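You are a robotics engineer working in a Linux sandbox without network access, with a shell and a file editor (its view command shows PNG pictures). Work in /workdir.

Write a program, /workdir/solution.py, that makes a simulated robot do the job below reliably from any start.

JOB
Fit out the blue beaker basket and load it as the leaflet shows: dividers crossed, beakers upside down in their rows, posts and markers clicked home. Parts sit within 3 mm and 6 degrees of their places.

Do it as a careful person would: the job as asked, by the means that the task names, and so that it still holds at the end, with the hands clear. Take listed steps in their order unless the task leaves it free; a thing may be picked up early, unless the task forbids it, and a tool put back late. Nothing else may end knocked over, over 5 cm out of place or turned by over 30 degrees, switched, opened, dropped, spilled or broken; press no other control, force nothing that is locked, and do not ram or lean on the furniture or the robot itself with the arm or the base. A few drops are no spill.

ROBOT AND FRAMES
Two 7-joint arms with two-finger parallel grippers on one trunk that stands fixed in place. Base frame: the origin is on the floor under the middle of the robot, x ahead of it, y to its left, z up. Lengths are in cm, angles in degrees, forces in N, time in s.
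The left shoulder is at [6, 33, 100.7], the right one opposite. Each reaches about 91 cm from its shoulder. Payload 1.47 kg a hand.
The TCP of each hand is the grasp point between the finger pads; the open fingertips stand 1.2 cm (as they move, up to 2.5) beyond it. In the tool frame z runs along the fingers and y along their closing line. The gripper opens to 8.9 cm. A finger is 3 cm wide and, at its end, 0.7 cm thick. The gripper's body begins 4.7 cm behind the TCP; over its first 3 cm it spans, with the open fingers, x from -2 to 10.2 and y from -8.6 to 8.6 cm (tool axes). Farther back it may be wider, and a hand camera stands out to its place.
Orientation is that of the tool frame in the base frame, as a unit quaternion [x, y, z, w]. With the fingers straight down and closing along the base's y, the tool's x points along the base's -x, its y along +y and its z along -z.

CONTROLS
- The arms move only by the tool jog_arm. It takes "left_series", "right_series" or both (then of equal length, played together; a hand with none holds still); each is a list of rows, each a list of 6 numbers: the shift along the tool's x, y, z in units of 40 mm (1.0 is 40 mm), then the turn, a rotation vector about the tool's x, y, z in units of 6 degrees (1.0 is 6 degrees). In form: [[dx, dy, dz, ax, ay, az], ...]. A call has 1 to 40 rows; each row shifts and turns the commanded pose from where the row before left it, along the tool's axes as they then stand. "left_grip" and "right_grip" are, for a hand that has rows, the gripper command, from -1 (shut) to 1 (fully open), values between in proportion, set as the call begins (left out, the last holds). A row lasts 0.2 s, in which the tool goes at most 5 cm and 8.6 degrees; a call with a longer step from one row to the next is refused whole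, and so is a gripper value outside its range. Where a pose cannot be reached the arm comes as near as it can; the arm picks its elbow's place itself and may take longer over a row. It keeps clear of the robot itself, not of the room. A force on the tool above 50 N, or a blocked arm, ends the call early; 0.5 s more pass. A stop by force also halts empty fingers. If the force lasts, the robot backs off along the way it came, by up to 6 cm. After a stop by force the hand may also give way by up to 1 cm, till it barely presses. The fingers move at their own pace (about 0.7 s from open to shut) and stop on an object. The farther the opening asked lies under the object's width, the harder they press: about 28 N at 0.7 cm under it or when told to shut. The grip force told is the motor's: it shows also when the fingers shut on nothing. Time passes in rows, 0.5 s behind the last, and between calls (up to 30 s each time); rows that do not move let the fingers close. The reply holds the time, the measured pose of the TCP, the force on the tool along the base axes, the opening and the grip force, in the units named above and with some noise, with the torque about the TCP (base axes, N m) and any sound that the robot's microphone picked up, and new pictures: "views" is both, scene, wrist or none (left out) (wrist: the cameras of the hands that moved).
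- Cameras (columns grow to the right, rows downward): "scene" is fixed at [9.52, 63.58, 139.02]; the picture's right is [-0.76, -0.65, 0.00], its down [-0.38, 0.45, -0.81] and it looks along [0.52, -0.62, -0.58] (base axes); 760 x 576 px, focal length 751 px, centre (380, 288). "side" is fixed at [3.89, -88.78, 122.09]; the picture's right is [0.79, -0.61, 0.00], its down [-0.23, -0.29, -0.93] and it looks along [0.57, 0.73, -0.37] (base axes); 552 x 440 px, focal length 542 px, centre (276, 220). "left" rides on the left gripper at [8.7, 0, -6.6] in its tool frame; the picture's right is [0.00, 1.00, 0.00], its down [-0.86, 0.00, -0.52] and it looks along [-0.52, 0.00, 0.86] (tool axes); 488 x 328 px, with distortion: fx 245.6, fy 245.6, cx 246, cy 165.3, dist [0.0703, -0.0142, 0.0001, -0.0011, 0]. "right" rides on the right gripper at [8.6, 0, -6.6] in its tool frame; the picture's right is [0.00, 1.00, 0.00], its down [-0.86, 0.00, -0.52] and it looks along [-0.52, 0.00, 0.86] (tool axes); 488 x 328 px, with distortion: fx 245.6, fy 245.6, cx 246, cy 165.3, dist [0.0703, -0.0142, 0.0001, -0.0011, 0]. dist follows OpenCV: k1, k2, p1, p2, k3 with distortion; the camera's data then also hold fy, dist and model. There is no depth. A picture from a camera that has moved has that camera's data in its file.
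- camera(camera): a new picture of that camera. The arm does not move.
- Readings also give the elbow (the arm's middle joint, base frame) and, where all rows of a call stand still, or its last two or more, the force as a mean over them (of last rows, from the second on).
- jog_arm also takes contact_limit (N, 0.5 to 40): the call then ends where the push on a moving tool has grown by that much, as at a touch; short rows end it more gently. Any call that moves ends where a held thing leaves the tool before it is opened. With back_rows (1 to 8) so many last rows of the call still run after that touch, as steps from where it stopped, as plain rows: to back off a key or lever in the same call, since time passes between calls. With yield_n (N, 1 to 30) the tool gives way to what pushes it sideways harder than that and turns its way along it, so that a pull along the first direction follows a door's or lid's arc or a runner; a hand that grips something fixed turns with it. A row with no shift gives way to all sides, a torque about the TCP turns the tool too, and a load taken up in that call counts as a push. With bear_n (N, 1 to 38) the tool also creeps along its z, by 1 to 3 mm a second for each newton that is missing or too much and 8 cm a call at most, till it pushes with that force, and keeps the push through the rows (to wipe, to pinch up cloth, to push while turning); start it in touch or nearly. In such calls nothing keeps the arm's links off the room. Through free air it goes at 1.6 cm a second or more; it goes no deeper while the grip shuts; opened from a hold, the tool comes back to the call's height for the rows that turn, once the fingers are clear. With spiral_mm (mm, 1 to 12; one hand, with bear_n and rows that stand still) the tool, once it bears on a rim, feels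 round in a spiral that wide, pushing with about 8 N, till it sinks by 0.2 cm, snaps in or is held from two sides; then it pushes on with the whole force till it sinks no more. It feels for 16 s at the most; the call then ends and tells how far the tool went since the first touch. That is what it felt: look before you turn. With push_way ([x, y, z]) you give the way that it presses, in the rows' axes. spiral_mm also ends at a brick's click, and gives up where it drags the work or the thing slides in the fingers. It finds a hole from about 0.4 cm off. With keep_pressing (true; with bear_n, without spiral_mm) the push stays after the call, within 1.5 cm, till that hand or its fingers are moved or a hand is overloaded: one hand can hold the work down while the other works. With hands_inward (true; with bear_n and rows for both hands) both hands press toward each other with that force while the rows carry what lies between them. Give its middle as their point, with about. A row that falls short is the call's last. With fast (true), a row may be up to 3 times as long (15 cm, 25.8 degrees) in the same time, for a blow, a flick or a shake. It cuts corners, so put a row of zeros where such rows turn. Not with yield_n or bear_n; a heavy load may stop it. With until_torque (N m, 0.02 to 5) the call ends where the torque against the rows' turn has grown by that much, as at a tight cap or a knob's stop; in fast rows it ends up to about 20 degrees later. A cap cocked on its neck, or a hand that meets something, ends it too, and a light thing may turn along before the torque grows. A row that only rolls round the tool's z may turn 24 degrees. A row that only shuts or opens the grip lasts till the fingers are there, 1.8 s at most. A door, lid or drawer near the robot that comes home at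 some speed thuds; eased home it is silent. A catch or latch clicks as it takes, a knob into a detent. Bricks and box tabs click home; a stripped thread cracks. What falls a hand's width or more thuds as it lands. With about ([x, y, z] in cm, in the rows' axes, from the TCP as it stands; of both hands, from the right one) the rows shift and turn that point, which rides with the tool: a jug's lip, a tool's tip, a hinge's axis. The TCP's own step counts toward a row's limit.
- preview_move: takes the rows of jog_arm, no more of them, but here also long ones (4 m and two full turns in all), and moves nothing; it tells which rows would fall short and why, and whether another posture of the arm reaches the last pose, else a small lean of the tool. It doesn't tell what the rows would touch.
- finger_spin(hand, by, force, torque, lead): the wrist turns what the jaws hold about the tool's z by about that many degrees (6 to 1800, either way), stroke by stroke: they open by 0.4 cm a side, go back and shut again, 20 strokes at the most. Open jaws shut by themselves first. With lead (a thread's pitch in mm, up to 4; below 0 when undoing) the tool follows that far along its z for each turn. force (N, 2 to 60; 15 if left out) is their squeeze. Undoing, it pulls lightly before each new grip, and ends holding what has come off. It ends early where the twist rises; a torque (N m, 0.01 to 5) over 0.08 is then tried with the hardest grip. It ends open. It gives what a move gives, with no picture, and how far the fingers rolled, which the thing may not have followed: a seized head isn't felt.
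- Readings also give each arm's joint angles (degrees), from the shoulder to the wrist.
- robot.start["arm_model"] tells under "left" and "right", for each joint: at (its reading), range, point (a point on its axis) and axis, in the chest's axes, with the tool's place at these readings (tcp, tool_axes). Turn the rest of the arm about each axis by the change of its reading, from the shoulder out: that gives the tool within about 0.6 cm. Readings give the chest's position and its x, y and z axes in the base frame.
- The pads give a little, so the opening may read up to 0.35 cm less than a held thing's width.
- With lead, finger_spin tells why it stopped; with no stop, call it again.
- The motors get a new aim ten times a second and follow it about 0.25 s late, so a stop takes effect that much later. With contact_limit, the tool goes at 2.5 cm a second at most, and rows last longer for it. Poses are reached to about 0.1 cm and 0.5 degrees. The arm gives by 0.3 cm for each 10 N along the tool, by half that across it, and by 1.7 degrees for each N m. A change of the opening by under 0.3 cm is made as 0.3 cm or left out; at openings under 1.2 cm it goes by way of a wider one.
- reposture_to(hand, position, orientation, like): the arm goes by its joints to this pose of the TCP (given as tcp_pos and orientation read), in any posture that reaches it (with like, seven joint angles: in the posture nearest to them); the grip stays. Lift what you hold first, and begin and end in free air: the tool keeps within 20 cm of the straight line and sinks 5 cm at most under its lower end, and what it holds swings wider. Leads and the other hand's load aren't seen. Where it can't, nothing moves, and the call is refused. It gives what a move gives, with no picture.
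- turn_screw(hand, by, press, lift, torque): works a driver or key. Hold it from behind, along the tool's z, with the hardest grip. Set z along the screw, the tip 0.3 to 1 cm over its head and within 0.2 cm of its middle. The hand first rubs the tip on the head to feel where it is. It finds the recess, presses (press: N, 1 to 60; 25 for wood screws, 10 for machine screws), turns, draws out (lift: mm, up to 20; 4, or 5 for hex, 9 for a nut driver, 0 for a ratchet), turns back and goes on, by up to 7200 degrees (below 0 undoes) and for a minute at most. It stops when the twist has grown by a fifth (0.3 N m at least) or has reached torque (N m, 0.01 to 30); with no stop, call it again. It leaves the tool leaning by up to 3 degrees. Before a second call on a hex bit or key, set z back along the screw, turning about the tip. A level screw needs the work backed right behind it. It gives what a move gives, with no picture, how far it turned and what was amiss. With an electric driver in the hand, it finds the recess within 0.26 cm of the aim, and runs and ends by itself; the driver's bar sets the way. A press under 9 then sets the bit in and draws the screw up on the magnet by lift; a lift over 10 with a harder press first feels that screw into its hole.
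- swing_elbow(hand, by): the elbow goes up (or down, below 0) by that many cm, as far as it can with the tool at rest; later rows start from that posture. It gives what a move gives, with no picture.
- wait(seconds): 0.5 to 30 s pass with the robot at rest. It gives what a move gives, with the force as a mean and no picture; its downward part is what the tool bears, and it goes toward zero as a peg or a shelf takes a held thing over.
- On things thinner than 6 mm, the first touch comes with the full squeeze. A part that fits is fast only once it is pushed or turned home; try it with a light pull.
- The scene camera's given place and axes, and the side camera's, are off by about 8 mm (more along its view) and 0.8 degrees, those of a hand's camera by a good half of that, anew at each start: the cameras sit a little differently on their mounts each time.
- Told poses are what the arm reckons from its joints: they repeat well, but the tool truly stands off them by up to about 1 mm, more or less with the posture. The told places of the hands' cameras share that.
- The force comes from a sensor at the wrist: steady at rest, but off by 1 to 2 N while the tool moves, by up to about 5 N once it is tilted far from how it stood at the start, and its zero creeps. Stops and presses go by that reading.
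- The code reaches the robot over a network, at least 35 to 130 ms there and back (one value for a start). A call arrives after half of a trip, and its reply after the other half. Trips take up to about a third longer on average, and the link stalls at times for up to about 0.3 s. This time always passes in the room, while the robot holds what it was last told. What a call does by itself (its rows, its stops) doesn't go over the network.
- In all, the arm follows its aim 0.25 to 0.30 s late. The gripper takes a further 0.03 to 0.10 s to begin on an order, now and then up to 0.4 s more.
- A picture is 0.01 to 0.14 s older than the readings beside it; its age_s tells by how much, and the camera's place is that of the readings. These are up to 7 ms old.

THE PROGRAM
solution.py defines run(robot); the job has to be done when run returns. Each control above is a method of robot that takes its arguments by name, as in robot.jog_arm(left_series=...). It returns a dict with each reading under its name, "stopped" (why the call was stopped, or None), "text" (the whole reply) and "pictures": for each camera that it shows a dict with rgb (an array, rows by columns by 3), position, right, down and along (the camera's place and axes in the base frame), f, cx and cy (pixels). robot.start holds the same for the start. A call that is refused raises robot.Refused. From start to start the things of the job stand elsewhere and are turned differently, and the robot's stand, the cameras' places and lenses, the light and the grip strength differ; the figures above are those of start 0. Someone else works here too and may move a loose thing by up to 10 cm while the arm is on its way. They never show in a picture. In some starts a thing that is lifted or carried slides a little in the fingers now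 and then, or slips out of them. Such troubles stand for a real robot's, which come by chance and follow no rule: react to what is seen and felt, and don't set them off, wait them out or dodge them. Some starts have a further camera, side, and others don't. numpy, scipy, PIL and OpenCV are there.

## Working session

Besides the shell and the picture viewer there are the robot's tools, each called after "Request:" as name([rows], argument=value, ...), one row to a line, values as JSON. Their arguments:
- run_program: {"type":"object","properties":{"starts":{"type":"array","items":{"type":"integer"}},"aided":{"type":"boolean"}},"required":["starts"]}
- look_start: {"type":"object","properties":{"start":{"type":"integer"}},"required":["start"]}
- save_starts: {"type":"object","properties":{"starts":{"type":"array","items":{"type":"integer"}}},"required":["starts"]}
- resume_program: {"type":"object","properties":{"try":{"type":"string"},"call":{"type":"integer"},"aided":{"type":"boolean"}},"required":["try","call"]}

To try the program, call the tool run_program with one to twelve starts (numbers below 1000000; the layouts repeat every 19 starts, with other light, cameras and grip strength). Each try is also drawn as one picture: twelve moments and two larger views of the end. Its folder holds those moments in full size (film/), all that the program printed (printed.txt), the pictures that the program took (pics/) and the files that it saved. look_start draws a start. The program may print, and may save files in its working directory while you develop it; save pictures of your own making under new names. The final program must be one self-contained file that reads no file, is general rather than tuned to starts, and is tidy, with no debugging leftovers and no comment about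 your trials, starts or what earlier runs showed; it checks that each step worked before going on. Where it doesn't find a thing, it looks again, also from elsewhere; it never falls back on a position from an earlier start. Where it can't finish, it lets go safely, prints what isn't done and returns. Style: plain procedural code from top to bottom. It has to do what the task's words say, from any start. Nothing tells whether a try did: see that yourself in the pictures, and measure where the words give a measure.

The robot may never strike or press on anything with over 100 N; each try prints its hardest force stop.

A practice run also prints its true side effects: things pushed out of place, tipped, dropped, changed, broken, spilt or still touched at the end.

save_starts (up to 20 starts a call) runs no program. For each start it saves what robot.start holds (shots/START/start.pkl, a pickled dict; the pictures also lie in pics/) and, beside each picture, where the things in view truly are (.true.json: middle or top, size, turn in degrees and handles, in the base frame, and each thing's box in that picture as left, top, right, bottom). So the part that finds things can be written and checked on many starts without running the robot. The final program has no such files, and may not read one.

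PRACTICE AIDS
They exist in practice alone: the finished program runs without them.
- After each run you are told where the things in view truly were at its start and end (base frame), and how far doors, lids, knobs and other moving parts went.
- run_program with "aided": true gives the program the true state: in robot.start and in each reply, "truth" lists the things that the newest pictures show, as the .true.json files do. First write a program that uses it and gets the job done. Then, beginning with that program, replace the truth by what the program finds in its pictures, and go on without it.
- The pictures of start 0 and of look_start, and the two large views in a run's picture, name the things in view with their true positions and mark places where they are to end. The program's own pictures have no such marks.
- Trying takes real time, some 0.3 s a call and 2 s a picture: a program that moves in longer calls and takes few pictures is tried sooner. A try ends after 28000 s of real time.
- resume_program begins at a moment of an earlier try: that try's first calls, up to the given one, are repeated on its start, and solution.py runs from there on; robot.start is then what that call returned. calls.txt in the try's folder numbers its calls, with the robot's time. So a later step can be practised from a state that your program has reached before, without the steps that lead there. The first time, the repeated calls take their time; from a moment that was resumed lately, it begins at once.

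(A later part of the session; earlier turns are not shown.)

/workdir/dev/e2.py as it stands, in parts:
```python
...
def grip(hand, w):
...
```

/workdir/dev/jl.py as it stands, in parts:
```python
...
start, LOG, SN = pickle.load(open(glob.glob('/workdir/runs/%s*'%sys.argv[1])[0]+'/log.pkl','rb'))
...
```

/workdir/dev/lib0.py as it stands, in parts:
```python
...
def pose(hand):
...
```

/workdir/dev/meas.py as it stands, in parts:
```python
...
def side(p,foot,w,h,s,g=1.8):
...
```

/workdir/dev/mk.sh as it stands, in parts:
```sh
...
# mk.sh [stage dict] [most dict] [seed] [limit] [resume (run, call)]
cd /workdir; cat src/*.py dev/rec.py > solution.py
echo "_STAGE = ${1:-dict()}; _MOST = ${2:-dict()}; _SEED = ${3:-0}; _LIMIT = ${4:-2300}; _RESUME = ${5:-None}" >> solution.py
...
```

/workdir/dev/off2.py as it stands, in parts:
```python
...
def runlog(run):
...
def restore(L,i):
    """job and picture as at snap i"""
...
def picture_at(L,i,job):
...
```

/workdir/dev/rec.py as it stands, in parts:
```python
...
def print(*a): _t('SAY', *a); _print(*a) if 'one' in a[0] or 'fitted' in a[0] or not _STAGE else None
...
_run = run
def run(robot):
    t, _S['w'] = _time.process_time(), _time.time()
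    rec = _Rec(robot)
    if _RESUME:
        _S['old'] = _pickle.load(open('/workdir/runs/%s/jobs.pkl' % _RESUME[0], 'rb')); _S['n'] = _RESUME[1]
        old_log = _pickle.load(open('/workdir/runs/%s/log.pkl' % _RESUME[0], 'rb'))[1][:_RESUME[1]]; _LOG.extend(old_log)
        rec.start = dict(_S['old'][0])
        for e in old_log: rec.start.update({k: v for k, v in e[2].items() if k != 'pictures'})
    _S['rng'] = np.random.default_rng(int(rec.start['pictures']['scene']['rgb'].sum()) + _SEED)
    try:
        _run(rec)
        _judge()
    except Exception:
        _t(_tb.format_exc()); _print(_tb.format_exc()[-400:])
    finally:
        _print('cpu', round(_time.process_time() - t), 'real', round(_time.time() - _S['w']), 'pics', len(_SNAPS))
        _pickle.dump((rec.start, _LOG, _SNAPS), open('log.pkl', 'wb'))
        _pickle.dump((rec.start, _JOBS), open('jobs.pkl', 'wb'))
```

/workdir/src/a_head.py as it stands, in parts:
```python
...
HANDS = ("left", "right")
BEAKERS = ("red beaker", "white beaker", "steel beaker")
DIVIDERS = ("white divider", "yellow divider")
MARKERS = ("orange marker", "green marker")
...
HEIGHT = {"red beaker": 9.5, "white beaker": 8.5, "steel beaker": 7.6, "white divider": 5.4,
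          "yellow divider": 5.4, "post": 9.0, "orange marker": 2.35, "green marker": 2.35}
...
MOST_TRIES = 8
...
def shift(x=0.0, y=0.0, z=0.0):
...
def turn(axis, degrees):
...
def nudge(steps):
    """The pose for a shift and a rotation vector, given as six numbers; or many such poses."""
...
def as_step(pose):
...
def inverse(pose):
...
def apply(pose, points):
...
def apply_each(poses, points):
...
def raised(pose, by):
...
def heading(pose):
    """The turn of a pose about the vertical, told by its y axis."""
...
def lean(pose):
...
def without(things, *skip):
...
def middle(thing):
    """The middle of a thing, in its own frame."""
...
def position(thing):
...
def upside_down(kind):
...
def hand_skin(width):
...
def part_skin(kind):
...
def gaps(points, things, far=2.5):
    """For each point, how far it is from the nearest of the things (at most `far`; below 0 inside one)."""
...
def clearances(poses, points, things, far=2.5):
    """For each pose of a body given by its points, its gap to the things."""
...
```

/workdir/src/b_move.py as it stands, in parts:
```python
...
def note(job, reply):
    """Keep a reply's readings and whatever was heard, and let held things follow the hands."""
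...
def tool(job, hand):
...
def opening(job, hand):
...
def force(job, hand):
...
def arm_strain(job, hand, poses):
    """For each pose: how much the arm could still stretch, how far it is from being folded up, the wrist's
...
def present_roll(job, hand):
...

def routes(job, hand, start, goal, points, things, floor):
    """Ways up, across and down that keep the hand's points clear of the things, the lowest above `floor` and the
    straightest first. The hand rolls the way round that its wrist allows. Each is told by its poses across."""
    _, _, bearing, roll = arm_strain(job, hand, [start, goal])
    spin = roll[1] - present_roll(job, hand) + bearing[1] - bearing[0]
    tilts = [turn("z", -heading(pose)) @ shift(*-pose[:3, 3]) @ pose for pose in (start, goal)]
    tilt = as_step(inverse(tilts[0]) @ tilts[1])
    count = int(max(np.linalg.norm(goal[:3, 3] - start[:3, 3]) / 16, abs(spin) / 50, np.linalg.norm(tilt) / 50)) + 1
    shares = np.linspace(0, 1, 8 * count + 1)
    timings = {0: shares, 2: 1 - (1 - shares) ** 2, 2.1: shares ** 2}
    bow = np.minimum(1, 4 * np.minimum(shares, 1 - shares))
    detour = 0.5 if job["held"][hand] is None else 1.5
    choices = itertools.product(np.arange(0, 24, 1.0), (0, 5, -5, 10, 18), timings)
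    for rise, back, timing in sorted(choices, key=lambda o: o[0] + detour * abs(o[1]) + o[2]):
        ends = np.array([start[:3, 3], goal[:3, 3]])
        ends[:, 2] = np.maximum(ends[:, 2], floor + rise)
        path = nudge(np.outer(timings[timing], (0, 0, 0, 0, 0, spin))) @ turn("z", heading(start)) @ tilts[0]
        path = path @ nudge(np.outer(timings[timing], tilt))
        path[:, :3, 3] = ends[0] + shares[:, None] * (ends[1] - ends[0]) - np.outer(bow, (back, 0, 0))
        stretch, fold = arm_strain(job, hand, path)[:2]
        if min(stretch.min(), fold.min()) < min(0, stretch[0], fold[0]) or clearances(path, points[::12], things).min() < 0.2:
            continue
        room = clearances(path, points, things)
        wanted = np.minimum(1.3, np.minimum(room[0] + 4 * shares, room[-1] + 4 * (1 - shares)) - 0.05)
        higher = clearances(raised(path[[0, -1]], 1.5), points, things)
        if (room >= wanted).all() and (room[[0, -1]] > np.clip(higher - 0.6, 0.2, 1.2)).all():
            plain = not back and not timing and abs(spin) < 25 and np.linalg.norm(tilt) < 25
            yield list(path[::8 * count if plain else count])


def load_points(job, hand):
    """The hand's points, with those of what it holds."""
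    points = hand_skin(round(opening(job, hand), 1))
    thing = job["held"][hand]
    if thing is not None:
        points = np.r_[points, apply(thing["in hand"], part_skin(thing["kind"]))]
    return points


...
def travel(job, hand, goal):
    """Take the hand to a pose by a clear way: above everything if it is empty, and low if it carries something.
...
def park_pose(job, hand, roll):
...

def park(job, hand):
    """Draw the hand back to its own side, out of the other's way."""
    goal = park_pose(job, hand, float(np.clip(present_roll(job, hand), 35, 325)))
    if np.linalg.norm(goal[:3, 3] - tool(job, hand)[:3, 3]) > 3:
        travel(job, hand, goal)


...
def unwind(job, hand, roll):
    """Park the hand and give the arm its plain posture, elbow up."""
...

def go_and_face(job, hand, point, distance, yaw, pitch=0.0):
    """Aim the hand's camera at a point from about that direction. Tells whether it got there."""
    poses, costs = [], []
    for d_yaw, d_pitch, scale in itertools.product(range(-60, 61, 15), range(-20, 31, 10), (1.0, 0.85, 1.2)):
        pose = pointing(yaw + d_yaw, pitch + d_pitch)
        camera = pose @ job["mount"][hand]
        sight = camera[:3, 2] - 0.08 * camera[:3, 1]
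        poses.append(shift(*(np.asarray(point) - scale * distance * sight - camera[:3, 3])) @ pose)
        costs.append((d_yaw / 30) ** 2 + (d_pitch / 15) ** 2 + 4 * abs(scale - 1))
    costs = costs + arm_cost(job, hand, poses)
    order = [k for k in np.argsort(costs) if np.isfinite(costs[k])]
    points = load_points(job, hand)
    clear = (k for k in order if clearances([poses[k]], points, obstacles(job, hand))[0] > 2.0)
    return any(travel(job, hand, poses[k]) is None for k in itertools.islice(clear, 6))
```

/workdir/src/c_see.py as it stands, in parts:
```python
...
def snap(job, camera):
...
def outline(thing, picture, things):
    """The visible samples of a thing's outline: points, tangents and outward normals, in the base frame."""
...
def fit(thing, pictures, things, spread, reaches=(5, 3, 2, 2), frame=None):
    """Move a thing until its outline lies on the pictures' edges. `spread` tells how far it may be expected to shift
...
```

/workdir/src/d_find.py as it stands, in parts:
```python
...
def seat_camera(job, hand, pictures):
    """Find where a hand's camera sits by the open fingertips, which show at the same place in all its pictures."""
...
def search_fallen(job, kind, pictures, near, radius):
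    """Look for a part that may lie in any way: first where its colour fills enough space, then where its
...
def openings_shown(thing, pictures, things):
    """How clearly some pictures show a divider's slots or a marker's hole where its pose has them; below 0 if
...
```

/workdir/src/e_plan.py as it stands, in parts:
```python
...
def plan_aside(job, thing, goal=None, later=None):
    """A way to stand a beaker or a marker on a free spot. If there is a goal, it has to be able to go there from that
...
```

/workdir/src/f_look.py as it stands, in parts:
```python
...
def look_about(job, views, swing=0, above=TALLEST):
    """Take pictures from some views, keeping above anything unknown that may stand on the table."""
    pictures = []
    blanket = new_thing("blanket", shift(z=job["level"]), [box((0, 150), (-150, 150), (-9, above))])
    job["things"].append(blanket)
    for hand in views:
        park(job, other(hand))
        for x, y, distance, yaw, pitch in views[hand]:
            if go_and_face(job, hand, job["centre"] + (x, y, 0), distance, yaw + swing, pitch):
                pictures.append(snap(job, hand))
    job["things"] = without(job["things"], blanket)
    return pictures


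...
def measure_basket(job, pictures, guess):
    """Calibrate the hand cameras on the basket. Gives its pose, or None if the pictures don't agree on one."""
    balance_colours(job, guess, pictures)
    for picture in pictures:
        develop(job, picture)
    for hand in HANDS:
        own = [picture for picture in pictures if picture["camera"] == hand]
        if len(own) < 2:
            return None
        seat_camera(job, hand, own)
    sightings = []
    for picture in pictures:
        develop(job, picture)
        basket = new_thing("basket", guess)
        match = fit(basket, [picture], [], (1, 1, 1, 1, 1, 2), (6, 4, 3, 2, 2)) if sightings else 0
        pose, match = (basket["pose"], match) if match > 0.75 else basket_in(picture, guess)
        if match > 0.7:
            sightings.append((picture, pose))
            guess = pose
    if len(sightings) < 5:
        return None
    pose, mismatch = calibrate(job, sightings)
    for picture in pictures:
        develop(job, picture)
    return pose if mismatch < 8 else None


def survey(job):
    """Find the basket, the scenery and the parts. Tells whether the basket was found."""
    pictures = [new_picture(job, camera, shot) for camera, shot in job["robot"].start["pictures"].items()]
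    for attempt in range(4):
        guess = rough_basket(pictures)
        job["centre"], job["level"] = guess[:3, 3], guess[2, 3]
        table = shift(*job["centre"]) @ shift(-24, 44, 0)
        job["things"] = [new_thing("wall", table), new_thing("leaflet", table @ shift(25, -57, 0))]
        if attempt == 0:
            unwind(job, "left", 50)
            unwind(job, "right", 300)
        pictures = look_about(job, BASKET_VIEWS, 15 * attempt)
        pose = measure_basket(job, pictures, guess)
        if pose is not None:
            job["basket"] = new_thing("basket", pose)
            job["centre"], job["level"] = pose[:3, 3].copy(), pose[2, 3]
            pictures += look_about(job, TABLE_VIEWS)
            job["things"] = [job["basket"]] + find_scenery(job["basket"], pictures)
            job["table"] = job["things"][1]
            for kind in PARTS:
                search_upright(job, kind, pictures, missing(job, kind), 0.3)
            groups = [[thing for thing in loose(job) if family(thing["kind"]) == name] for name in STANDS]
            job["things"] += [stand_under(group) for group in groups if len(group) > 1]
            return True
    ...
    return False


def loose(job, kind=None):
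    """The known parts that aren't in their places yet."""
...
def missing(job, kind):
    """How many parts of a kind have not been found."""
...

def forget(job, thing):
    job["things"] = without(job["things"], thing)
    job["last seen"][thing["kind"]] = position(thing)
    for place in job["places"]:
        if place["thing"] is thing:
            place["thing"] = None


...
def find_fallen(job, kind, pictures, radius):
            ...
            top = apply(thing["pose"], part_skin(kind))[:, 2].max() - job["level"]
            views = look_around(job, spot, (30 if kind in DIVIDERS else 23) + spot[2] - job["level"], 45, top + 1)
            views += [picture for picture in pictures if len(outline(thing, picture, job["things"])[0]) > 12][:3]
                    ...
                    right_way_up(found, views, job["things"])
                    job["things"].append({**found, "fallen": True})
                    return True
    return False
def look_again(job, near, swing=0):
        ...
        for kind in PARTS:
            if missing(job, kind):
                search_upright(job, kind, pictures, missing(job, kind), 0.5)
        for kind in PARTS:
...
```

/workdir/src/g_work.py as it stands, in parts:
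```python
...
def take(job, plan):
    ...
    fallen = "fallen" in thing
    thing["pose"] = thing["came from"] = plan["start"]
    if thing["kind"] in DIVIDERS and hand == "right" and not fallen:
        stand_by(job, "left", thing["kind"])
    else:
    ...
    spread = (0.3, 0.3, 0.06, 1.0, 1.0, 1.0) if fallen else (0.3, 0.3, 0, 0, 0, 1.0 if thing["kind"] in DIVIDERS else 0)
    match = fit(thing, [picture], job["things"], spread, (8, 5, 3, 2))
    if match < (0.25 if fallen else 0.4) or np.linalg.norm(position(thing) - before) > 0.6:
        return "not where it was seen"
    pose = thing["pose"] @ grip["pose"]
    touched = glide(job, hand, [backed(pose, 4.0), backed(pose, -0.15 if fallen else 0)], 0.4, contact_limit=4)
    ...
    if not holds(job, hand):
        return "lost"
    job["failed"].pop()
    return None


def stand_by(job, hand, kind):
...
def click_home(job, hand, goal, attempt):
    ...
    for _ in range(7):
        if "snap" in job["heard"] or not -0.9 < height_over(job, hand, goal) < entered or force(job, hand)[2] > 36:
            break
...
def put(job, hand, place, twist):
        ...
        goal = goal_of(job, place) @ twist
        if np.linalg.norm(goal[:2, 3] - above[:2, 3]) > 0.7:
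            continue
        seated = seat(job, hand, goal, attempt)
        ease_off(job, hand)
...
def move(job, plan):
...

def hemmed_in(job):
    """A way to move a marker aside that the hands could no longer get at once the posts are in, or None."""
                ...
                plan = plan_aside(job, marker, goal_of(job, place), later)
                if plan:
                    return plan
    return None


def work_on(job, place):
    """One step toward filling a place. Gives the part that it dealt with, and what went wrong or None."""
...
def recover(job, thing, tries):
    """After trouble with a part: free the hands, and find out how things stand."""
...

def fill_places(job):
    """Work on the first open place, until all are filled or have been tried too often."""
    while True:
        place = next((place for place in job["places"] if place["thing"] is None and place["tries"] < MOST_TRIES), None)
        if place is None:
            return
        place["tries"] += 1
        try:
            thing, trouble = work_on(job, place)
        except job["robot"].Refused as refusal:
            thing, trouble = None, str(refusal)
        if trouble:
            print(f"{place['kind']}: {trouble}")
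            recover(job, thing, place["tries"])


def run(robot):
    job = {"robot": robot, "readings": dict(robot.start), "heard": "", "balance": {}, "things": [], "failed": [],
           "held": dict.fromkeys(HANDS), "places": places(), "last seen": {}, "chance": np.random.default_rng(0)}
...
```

```bash
cd /workdir; cat > dev/ed.py <<'E'
def sub(f, a, b, n=1):
    f={'a':'src/a_head.py','b':'src/b_move.py','c':'src/c_see.py','d':'src/d_find.py','e':'src/e_plan.py','f':'src/f_look.py','g':'src/g_work.py','r':'dev/rec.py'}.get(f,f)
    s=open(f).read(); assert s.count(a)==n, (f, a, s.count(a)); open(f,'w').write(s.replace(a,b))
def between(f, a, b, new):
    f={'a':'src/a_head.py','b':'src/b_move.py','c':'src/c_see.py','d':'src/d_find.py','e':'src/e_plan.py','f':'src/f_look.py','g':'src/g_work.py','r':'dev/rec.py'}.get(f,f)
    s=open(f).read(); assert s.count(a)==1, (f,a,s.count(a)); i=s.index(a); j=s.index(b,i+1) if b else len(s); open(f,'w').write(s[:i]+new+s[j:])
E
python - <<'E'
exec(open('dev/ed.py').read())
between('b', 'def routes(', 'def load_points', '''def keep_over_table(job, hand, path):
    """Draw a path in from the table's front edge, so that what the hand carries would stay on it if it fell."""
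    thing, inward = job["held"][hand], job["table"]["pose"][:3, 0]
    insets = (apply_each(path @ thing["in hand"], middle(thing)[None])[:, 0] - job["table"]["pose"][:3, 3]) @ inward
    path[1:-1, :3, 3] += np.outer(np.maximum(min(3.6 + HEIGHT[thing["kind"]] / 2, insets[[0, -1]].max() + 3) - insets, 0), inward)[1:-1]


def routes(job, hand, start, goal, points, things, floor):
    """Ways up, across and down that keep the hand's points clear of the things, the lowest above `floor` and the
    straightest first. The hand rolls the way round that its wrist allows. Each is told by its poses across."""
    _, _, bearing, roll = arm_strain(job, hand, [start, goal])
    spin = roll[1] - present_roll(job, hand) + bearing[1] - bearing[0]
    tilts = [turn("z", -heading(pose)) @ shift(*-pose[:3, 3]) @ pose for pose in (start, goal)]
    tilt = as_step(inverse(tilts[0]) @ tilts[1])
    distance = np.linalg.norm(goal[:2, 3] - start[:2, 3])
    count = int(max(distance / 16, abs(spin) / 50, np.linalg.norm(tilt) / 50)) + 1
    shares = np.linspace(0, 1, 9)
    timings = {0: shares, 2: 1 - (1 - shares) ** 2, 2.1: shares ** 2}
    bow = np.minimum(1, 4 * np.minimum(shares, 1 - shares))
    carrying = job["held"][hand] is not None
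    choices = itertools.product(np.arange(0, 24, 1.0), (0, 5, -5, 10, 18), timings)
    for rise, back, timing in sorted(choices, key=lambda o: o[0] + (1.0 if carrying else 0.5) * abs(o[1]) + o[2]):
        ends = np.array([start[:3, 3], goal[:3, 3]])
        ends[:, 2] = np.maximum(ends[:, 2], floor + rise)
        across = nudge(np.outer(timings[timing], (0, 0, 0, 0, 0, spin))) @ turn("z", heading(start)) @ tilts[0]
        across = across @ nudge(np.outer(timings[timing], tilt))
        across[:, :3, 3] = ends[0] + shares[:, None] * (ends[1] - ends[0]) - np.outer(bow, (back, 0, 0))
        if carrying and distance > 5:
            keep_over_table(job, hand, across)
        legs = np.array([as_step(step) for step in inverse(across[:-1]) @ across[1:]])
        path = np.r_[(across[:-1, None] @ nudge(legs[:, None] * np.arange(count)[:, None] / count)).reshape(-1, 4, 4), across[-1:]]
        stretch, fold = arm_strain(job, hand, path)[:2]
        if min(stretch.min(), fold.min()) < min(0, stretch[0], fold[0]) or clearances(path, points[::12], things).min() < 0.2:
            continue
        room, along = clearances(path, points, things), np.linspace(0, 4, len(path))
        wanted = np.minimum(1.3, np.minimum(room[0] + along, room[-1] + along[::-1]) - 0.05)
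        higher = clearances(raised(path[[0, -1]], 1.5), points, things)
        if (room >= wanted).all() and (room[[0, -1]] > np.clip(higher - 0.6, 0.2, 1.2)).all():
            plain = not back and not timing and distance < 5 and abs(spin) < 25 and np.linalg.norm(tilt) < 25
            yield list(across[::8 if plain else 1])


''')
between('b', 'def park(job, hand):', 'def go_and_face', '''def park(job, hand, roll=None):
    """Draw an empty hand back to its own side. If its arm has strayed from its plain posture, elbow up,
    or is to have another roll, put that right."""
    present = float(np.clip(present_roll(job, hand), 35, 325))
    goal = park_pose(job, hand, present)
    stuck = np.linalg.norm(goal[:3, 3] - tool(job, hand)[:3, 3]) > 3 and travel(job, hand, goal)
    if not stuck and (roll or abs(job["readings"][hand + "_joint angles"][2]) > 40):
        roll = roll or present
        goal = park_pose(job, hand, roll)
        like = [-27 if hand == "left" else 27, -35, 0, 135, 0, 80, roll - 180 if hand == "left" else 180 - roll]
        try:
            note(job, job["robot"].reposture_to(hand=hand, position=goal[:3, 3].tolist(), like=like,
                                                orientation=Rotation.from_matrix(goal[:3, :3]).as_quat().tolist()))
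            job["aim"][hand] = tool(job, hand)
        except job["robot"].Refused:
            pass


def other(hand):
    return HANDS[1 - HANDS.index(hand)]


''')
sub('f', 'unwind(job, "left", 50)', 'park(job, "left", 50)')
sub('f', 'unwind(job, "right", 300)', 'park(job, "right", 300)')
sub('f', '''            if go_and_face(job, hand, job["centre"] + (x, y, 0), distance, yaw + swing, pitch):
                pictures.append(snap(job, hand))''', '''            go_and_face(job, hand, job["centre"] + (x, y, 0), distance, yaw + swing, pitch)
            pictures.append(snap(job, hand))''')
sub('f', '''        own = [picture for picture in pictures if picture["camera"] == hand]
        if len(own) < 2:
            return None
        seat_camera(job, hand, own)''', '''        seat_camera(job, hand, [picture for picture in pictures if picture["camera"] == hand])''')
sub('f', '''            if missing(job, kind):
                search_upright''', '''            if missing(job, kind) and kind not in MARKERS:
                search_upright''')
sub('f', '''(30 if kind in DIVIDERS else 23) + spot''', '''(30 if kind in DIVIDERS else 17 if kind in MARKERS else 23) + spot''')
sub('f', '''                    job["things"].append({**found, "fallen": True})
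''', '''                    standing = kind not in DIVIDERS and lean(found["pose"]) < 6
                    found["pose"] = shift(*position(found) - middle(found)) if standing else found["pose"]
                    job["things"].append({**found, "fallen": True})
''')
sub('g', '''    match = fit(thing, [picture], job["things"], spread, (8, 5, 3, 2))
    if match < (0.25 if fallen else 0.4) or np.linalg.norm(position(thing) - before) > 0.6:
        return "not where it was seen"
''', '''    if len(outline(thing, picture, job["things"])[0]) > 20:
        match = fit(thing, [picture], job["things"], spread, (8, 5, 3, 2))
        if match < (0.25 if fallen else 0.4) or np.linalg.norm(position(thing) - before) > 0.6:
            return "not where it was seen"
''')
sub('g', '''        return "lost"
    job["failed"].pop()
''', '''        return "lost"
    if thing["kind"] in MARKERS and opening(job, hand) > grip["width"] + 0.14:
        return "askew in the fingers"
    job["failed"].pop()
''')
sub('g', '''        if np.linalg.norm(goal[:2, 3] - above[:2, 3]) > 0.7:
            continue
''', '''        if clearances([goal @ inverse(thing["in hand"])], hand_skin(thing["grip"]["width"]), without(job["things"], thing))[0] < -0.3:
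            return "askew in the fingers"
        if np.linalg.norm(position(thing)[:2] - goal[:2, 3]) > 1.0 or lean(thing["pose"]) > 6:
            continue
''')
sub('g', 'force(job, hand)[2] > 36', 'force(job, hand)[2] > 28')
sub('g', '''    if plan:
        return thing, move(job, plan)
    return thing, "out of reach"
''', '''    plan = plan or next(filter(None, (plan_aside(job, neighbour) for neighbour in neighbours(job, thing))), None)
    if plan:
        return plan["thing"], move(job, plan)
    return thing, "out of reach"
''')
sub('g', '''def hemmed_in(job):''', '''def neighbours(job, thing):
    """The beakers and loose markers that stand close around a part, the nearest first."""
    movable = [near for near in without(job["things"], thing) if near["kind"] in BEAKERS]
    movable += [near for near in without(loose(job), thing) if near["kind"] in MARKERS]
    distances = [gaps(apply(thing["pose"], part_skin(thing["kind"])), [near], 6.0).min() for near in movable]
    return [movable[k] for k in np.argsort(distances) if distances[k] < 5]


def hemmed_in(job):''')
sub('g', '''    thing["pose"] = thing["came from"] = plan["start"]
''', '''    thing["pose"] = thing["came from"] = plan["start"]
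    vacate(job, thing)
''')
sub('f', '''def forget(job, thing):
    job["things"] = without(job["things"], thing)
    job["last seen"][thing["kind"]] = position(thing)
    for place in job["places"]:
        if place["thing"] is thing:
            place["thing"] = None
''', '''def vacate(job, thing):
    for place in job["places"]:
        if place["thing"] is thing:
            place["thing"] = None


def forget(job, thing):
    vacate(job, thing)
    job["things"] = without(job["things"], thing)
    job["last seen"][thing["kind"]] = position(thing)
''')
between('g', 'def fill_places', 'def run(', '''def fill_places(job):
    """Work on the first open place until it is filled or has been tried too often, and so on."""
    while True:
        place = next((place for place in job["places"] if place["thing"] is None and place["tries"] < MOST_TRIES), None)
        if place is None:
            return
        while place["thing"] is None and place["tries"] < MOST_TRIES:
            place["tries"] += 1
            try:
                thing, trouble = work_on(job, place)
            except job["robot"].Refused as refusal:
                thing, trouble = None, str(refusal)
            if trouble:
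                print(f"{place['kind']}: {trouble}")
                recover(job, thing, place["tries"])


''')
E
grep -n "like=\|like =" old/src_v1/b_move.py; python dev/jl.py 011_start47 right 1 8
cat > dev/u5.py <<'E'
exec(open('dev/off2.py').read())
import sys
for run,kind,idx,near in (('011_start40','orange marker',[67,68,69,70],(40,31.6,75)),('011_start40','orange marker',[76,77,78,71,79],(40,31.6,75)),('011_start47','green marker',[116,117,118,119],(38.8,26,75)),('011_start47','green marker',[147,148,149,150,170],(30.8,18,75)),('011_start41','orange marker',[79,80,81,82],(35.5,11.4,75))):
    L=runlog(run); job,p=restore(L,idx[0]); pics=[picture_at(L,i,job) for i in idx]
    job['things']=[t for t in job['things'] if t['kind']!=kind]
    r=search_fallen(job,kind,pics,np.array(near),5)
    for m,t in r[:4:2]:
        o=[openings_shown({**t,'pose':q},pics,job['things']) for q in (t['pose'],t['pose']@upside_down(kind))]
        print(run,round(m,2),position(t),t['pose'][:3,2],np.array(o))
E
python dev/u5.py
```

```text
194:    like = [-27, -35, 0, 135, 0, 80, roll - 180 if hand == "left" else 180 - roll]
196:        note(job, job["robot"].reposture_to(hand=hand, position=goal[:3, 3].tolist(), like=like,
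4 preview 10 every row is in reach
5 jog_ 16 13.0 [33.03, -47.05, 104.72] [-132.   62.  135.  131.  -39.   99. -100.] [ -7. -54. 118.]  
6 repo 0 16.7 [33.01, -46.98, 104.7] [ -26.  -34.   -1.  135.   -0.   80. -120.] [ -5. -28. 128.]  
7 preview 10 every row is in reach
8 jog_ 24 22.1 [49.37, 11.29, 101.74] [  21.   39.   36.   60.  -12.   89. -103.] [ 25. -22. 121.]  
011_start40 0.72 [40.28 31.85 74.7 ] [ 0.44  0.72 -0.53] [9.09 0.  ]
011_start40 0.69 [40.3  31.81 74.62] [-0.23  0.39  0.89] [0.   8.03]
011_start40 0.73 [40.11 31.82 74.96] [ 0.34  0.94 -0.  ] [4.76 2.6 ]
011_start40 0.71 [40.07 31.67 74.95] [-0.35 -0.94  0.05] [0.94 3.5 ]
011_start47 0.63 [38.83 26.04 75.21] [ 0.22 -0.16  0.96] [0.   6.66]
011_start47 0.63 [38.8  26.08 75.38] [ 0.29 -0.24  0.93] [0.   7.27]
011_start47 0.58 [30.78 17.84 74.87] [-0.29  0.83 -0.48] [12.2  0. ]
011_start47 0.57 [30.78 17.86 74.87] [-0.28  0.84 -0.47] [12.26  0.  ]
011_start41 0.74 [35.53 11.48 75.03] [-0.01 -0.04  1.  ] [0.   5.27]
011_start41 0.73 [35.47 11.41 75.13] [-0.06 -0.04  1.  ] [0.   5.47]
```

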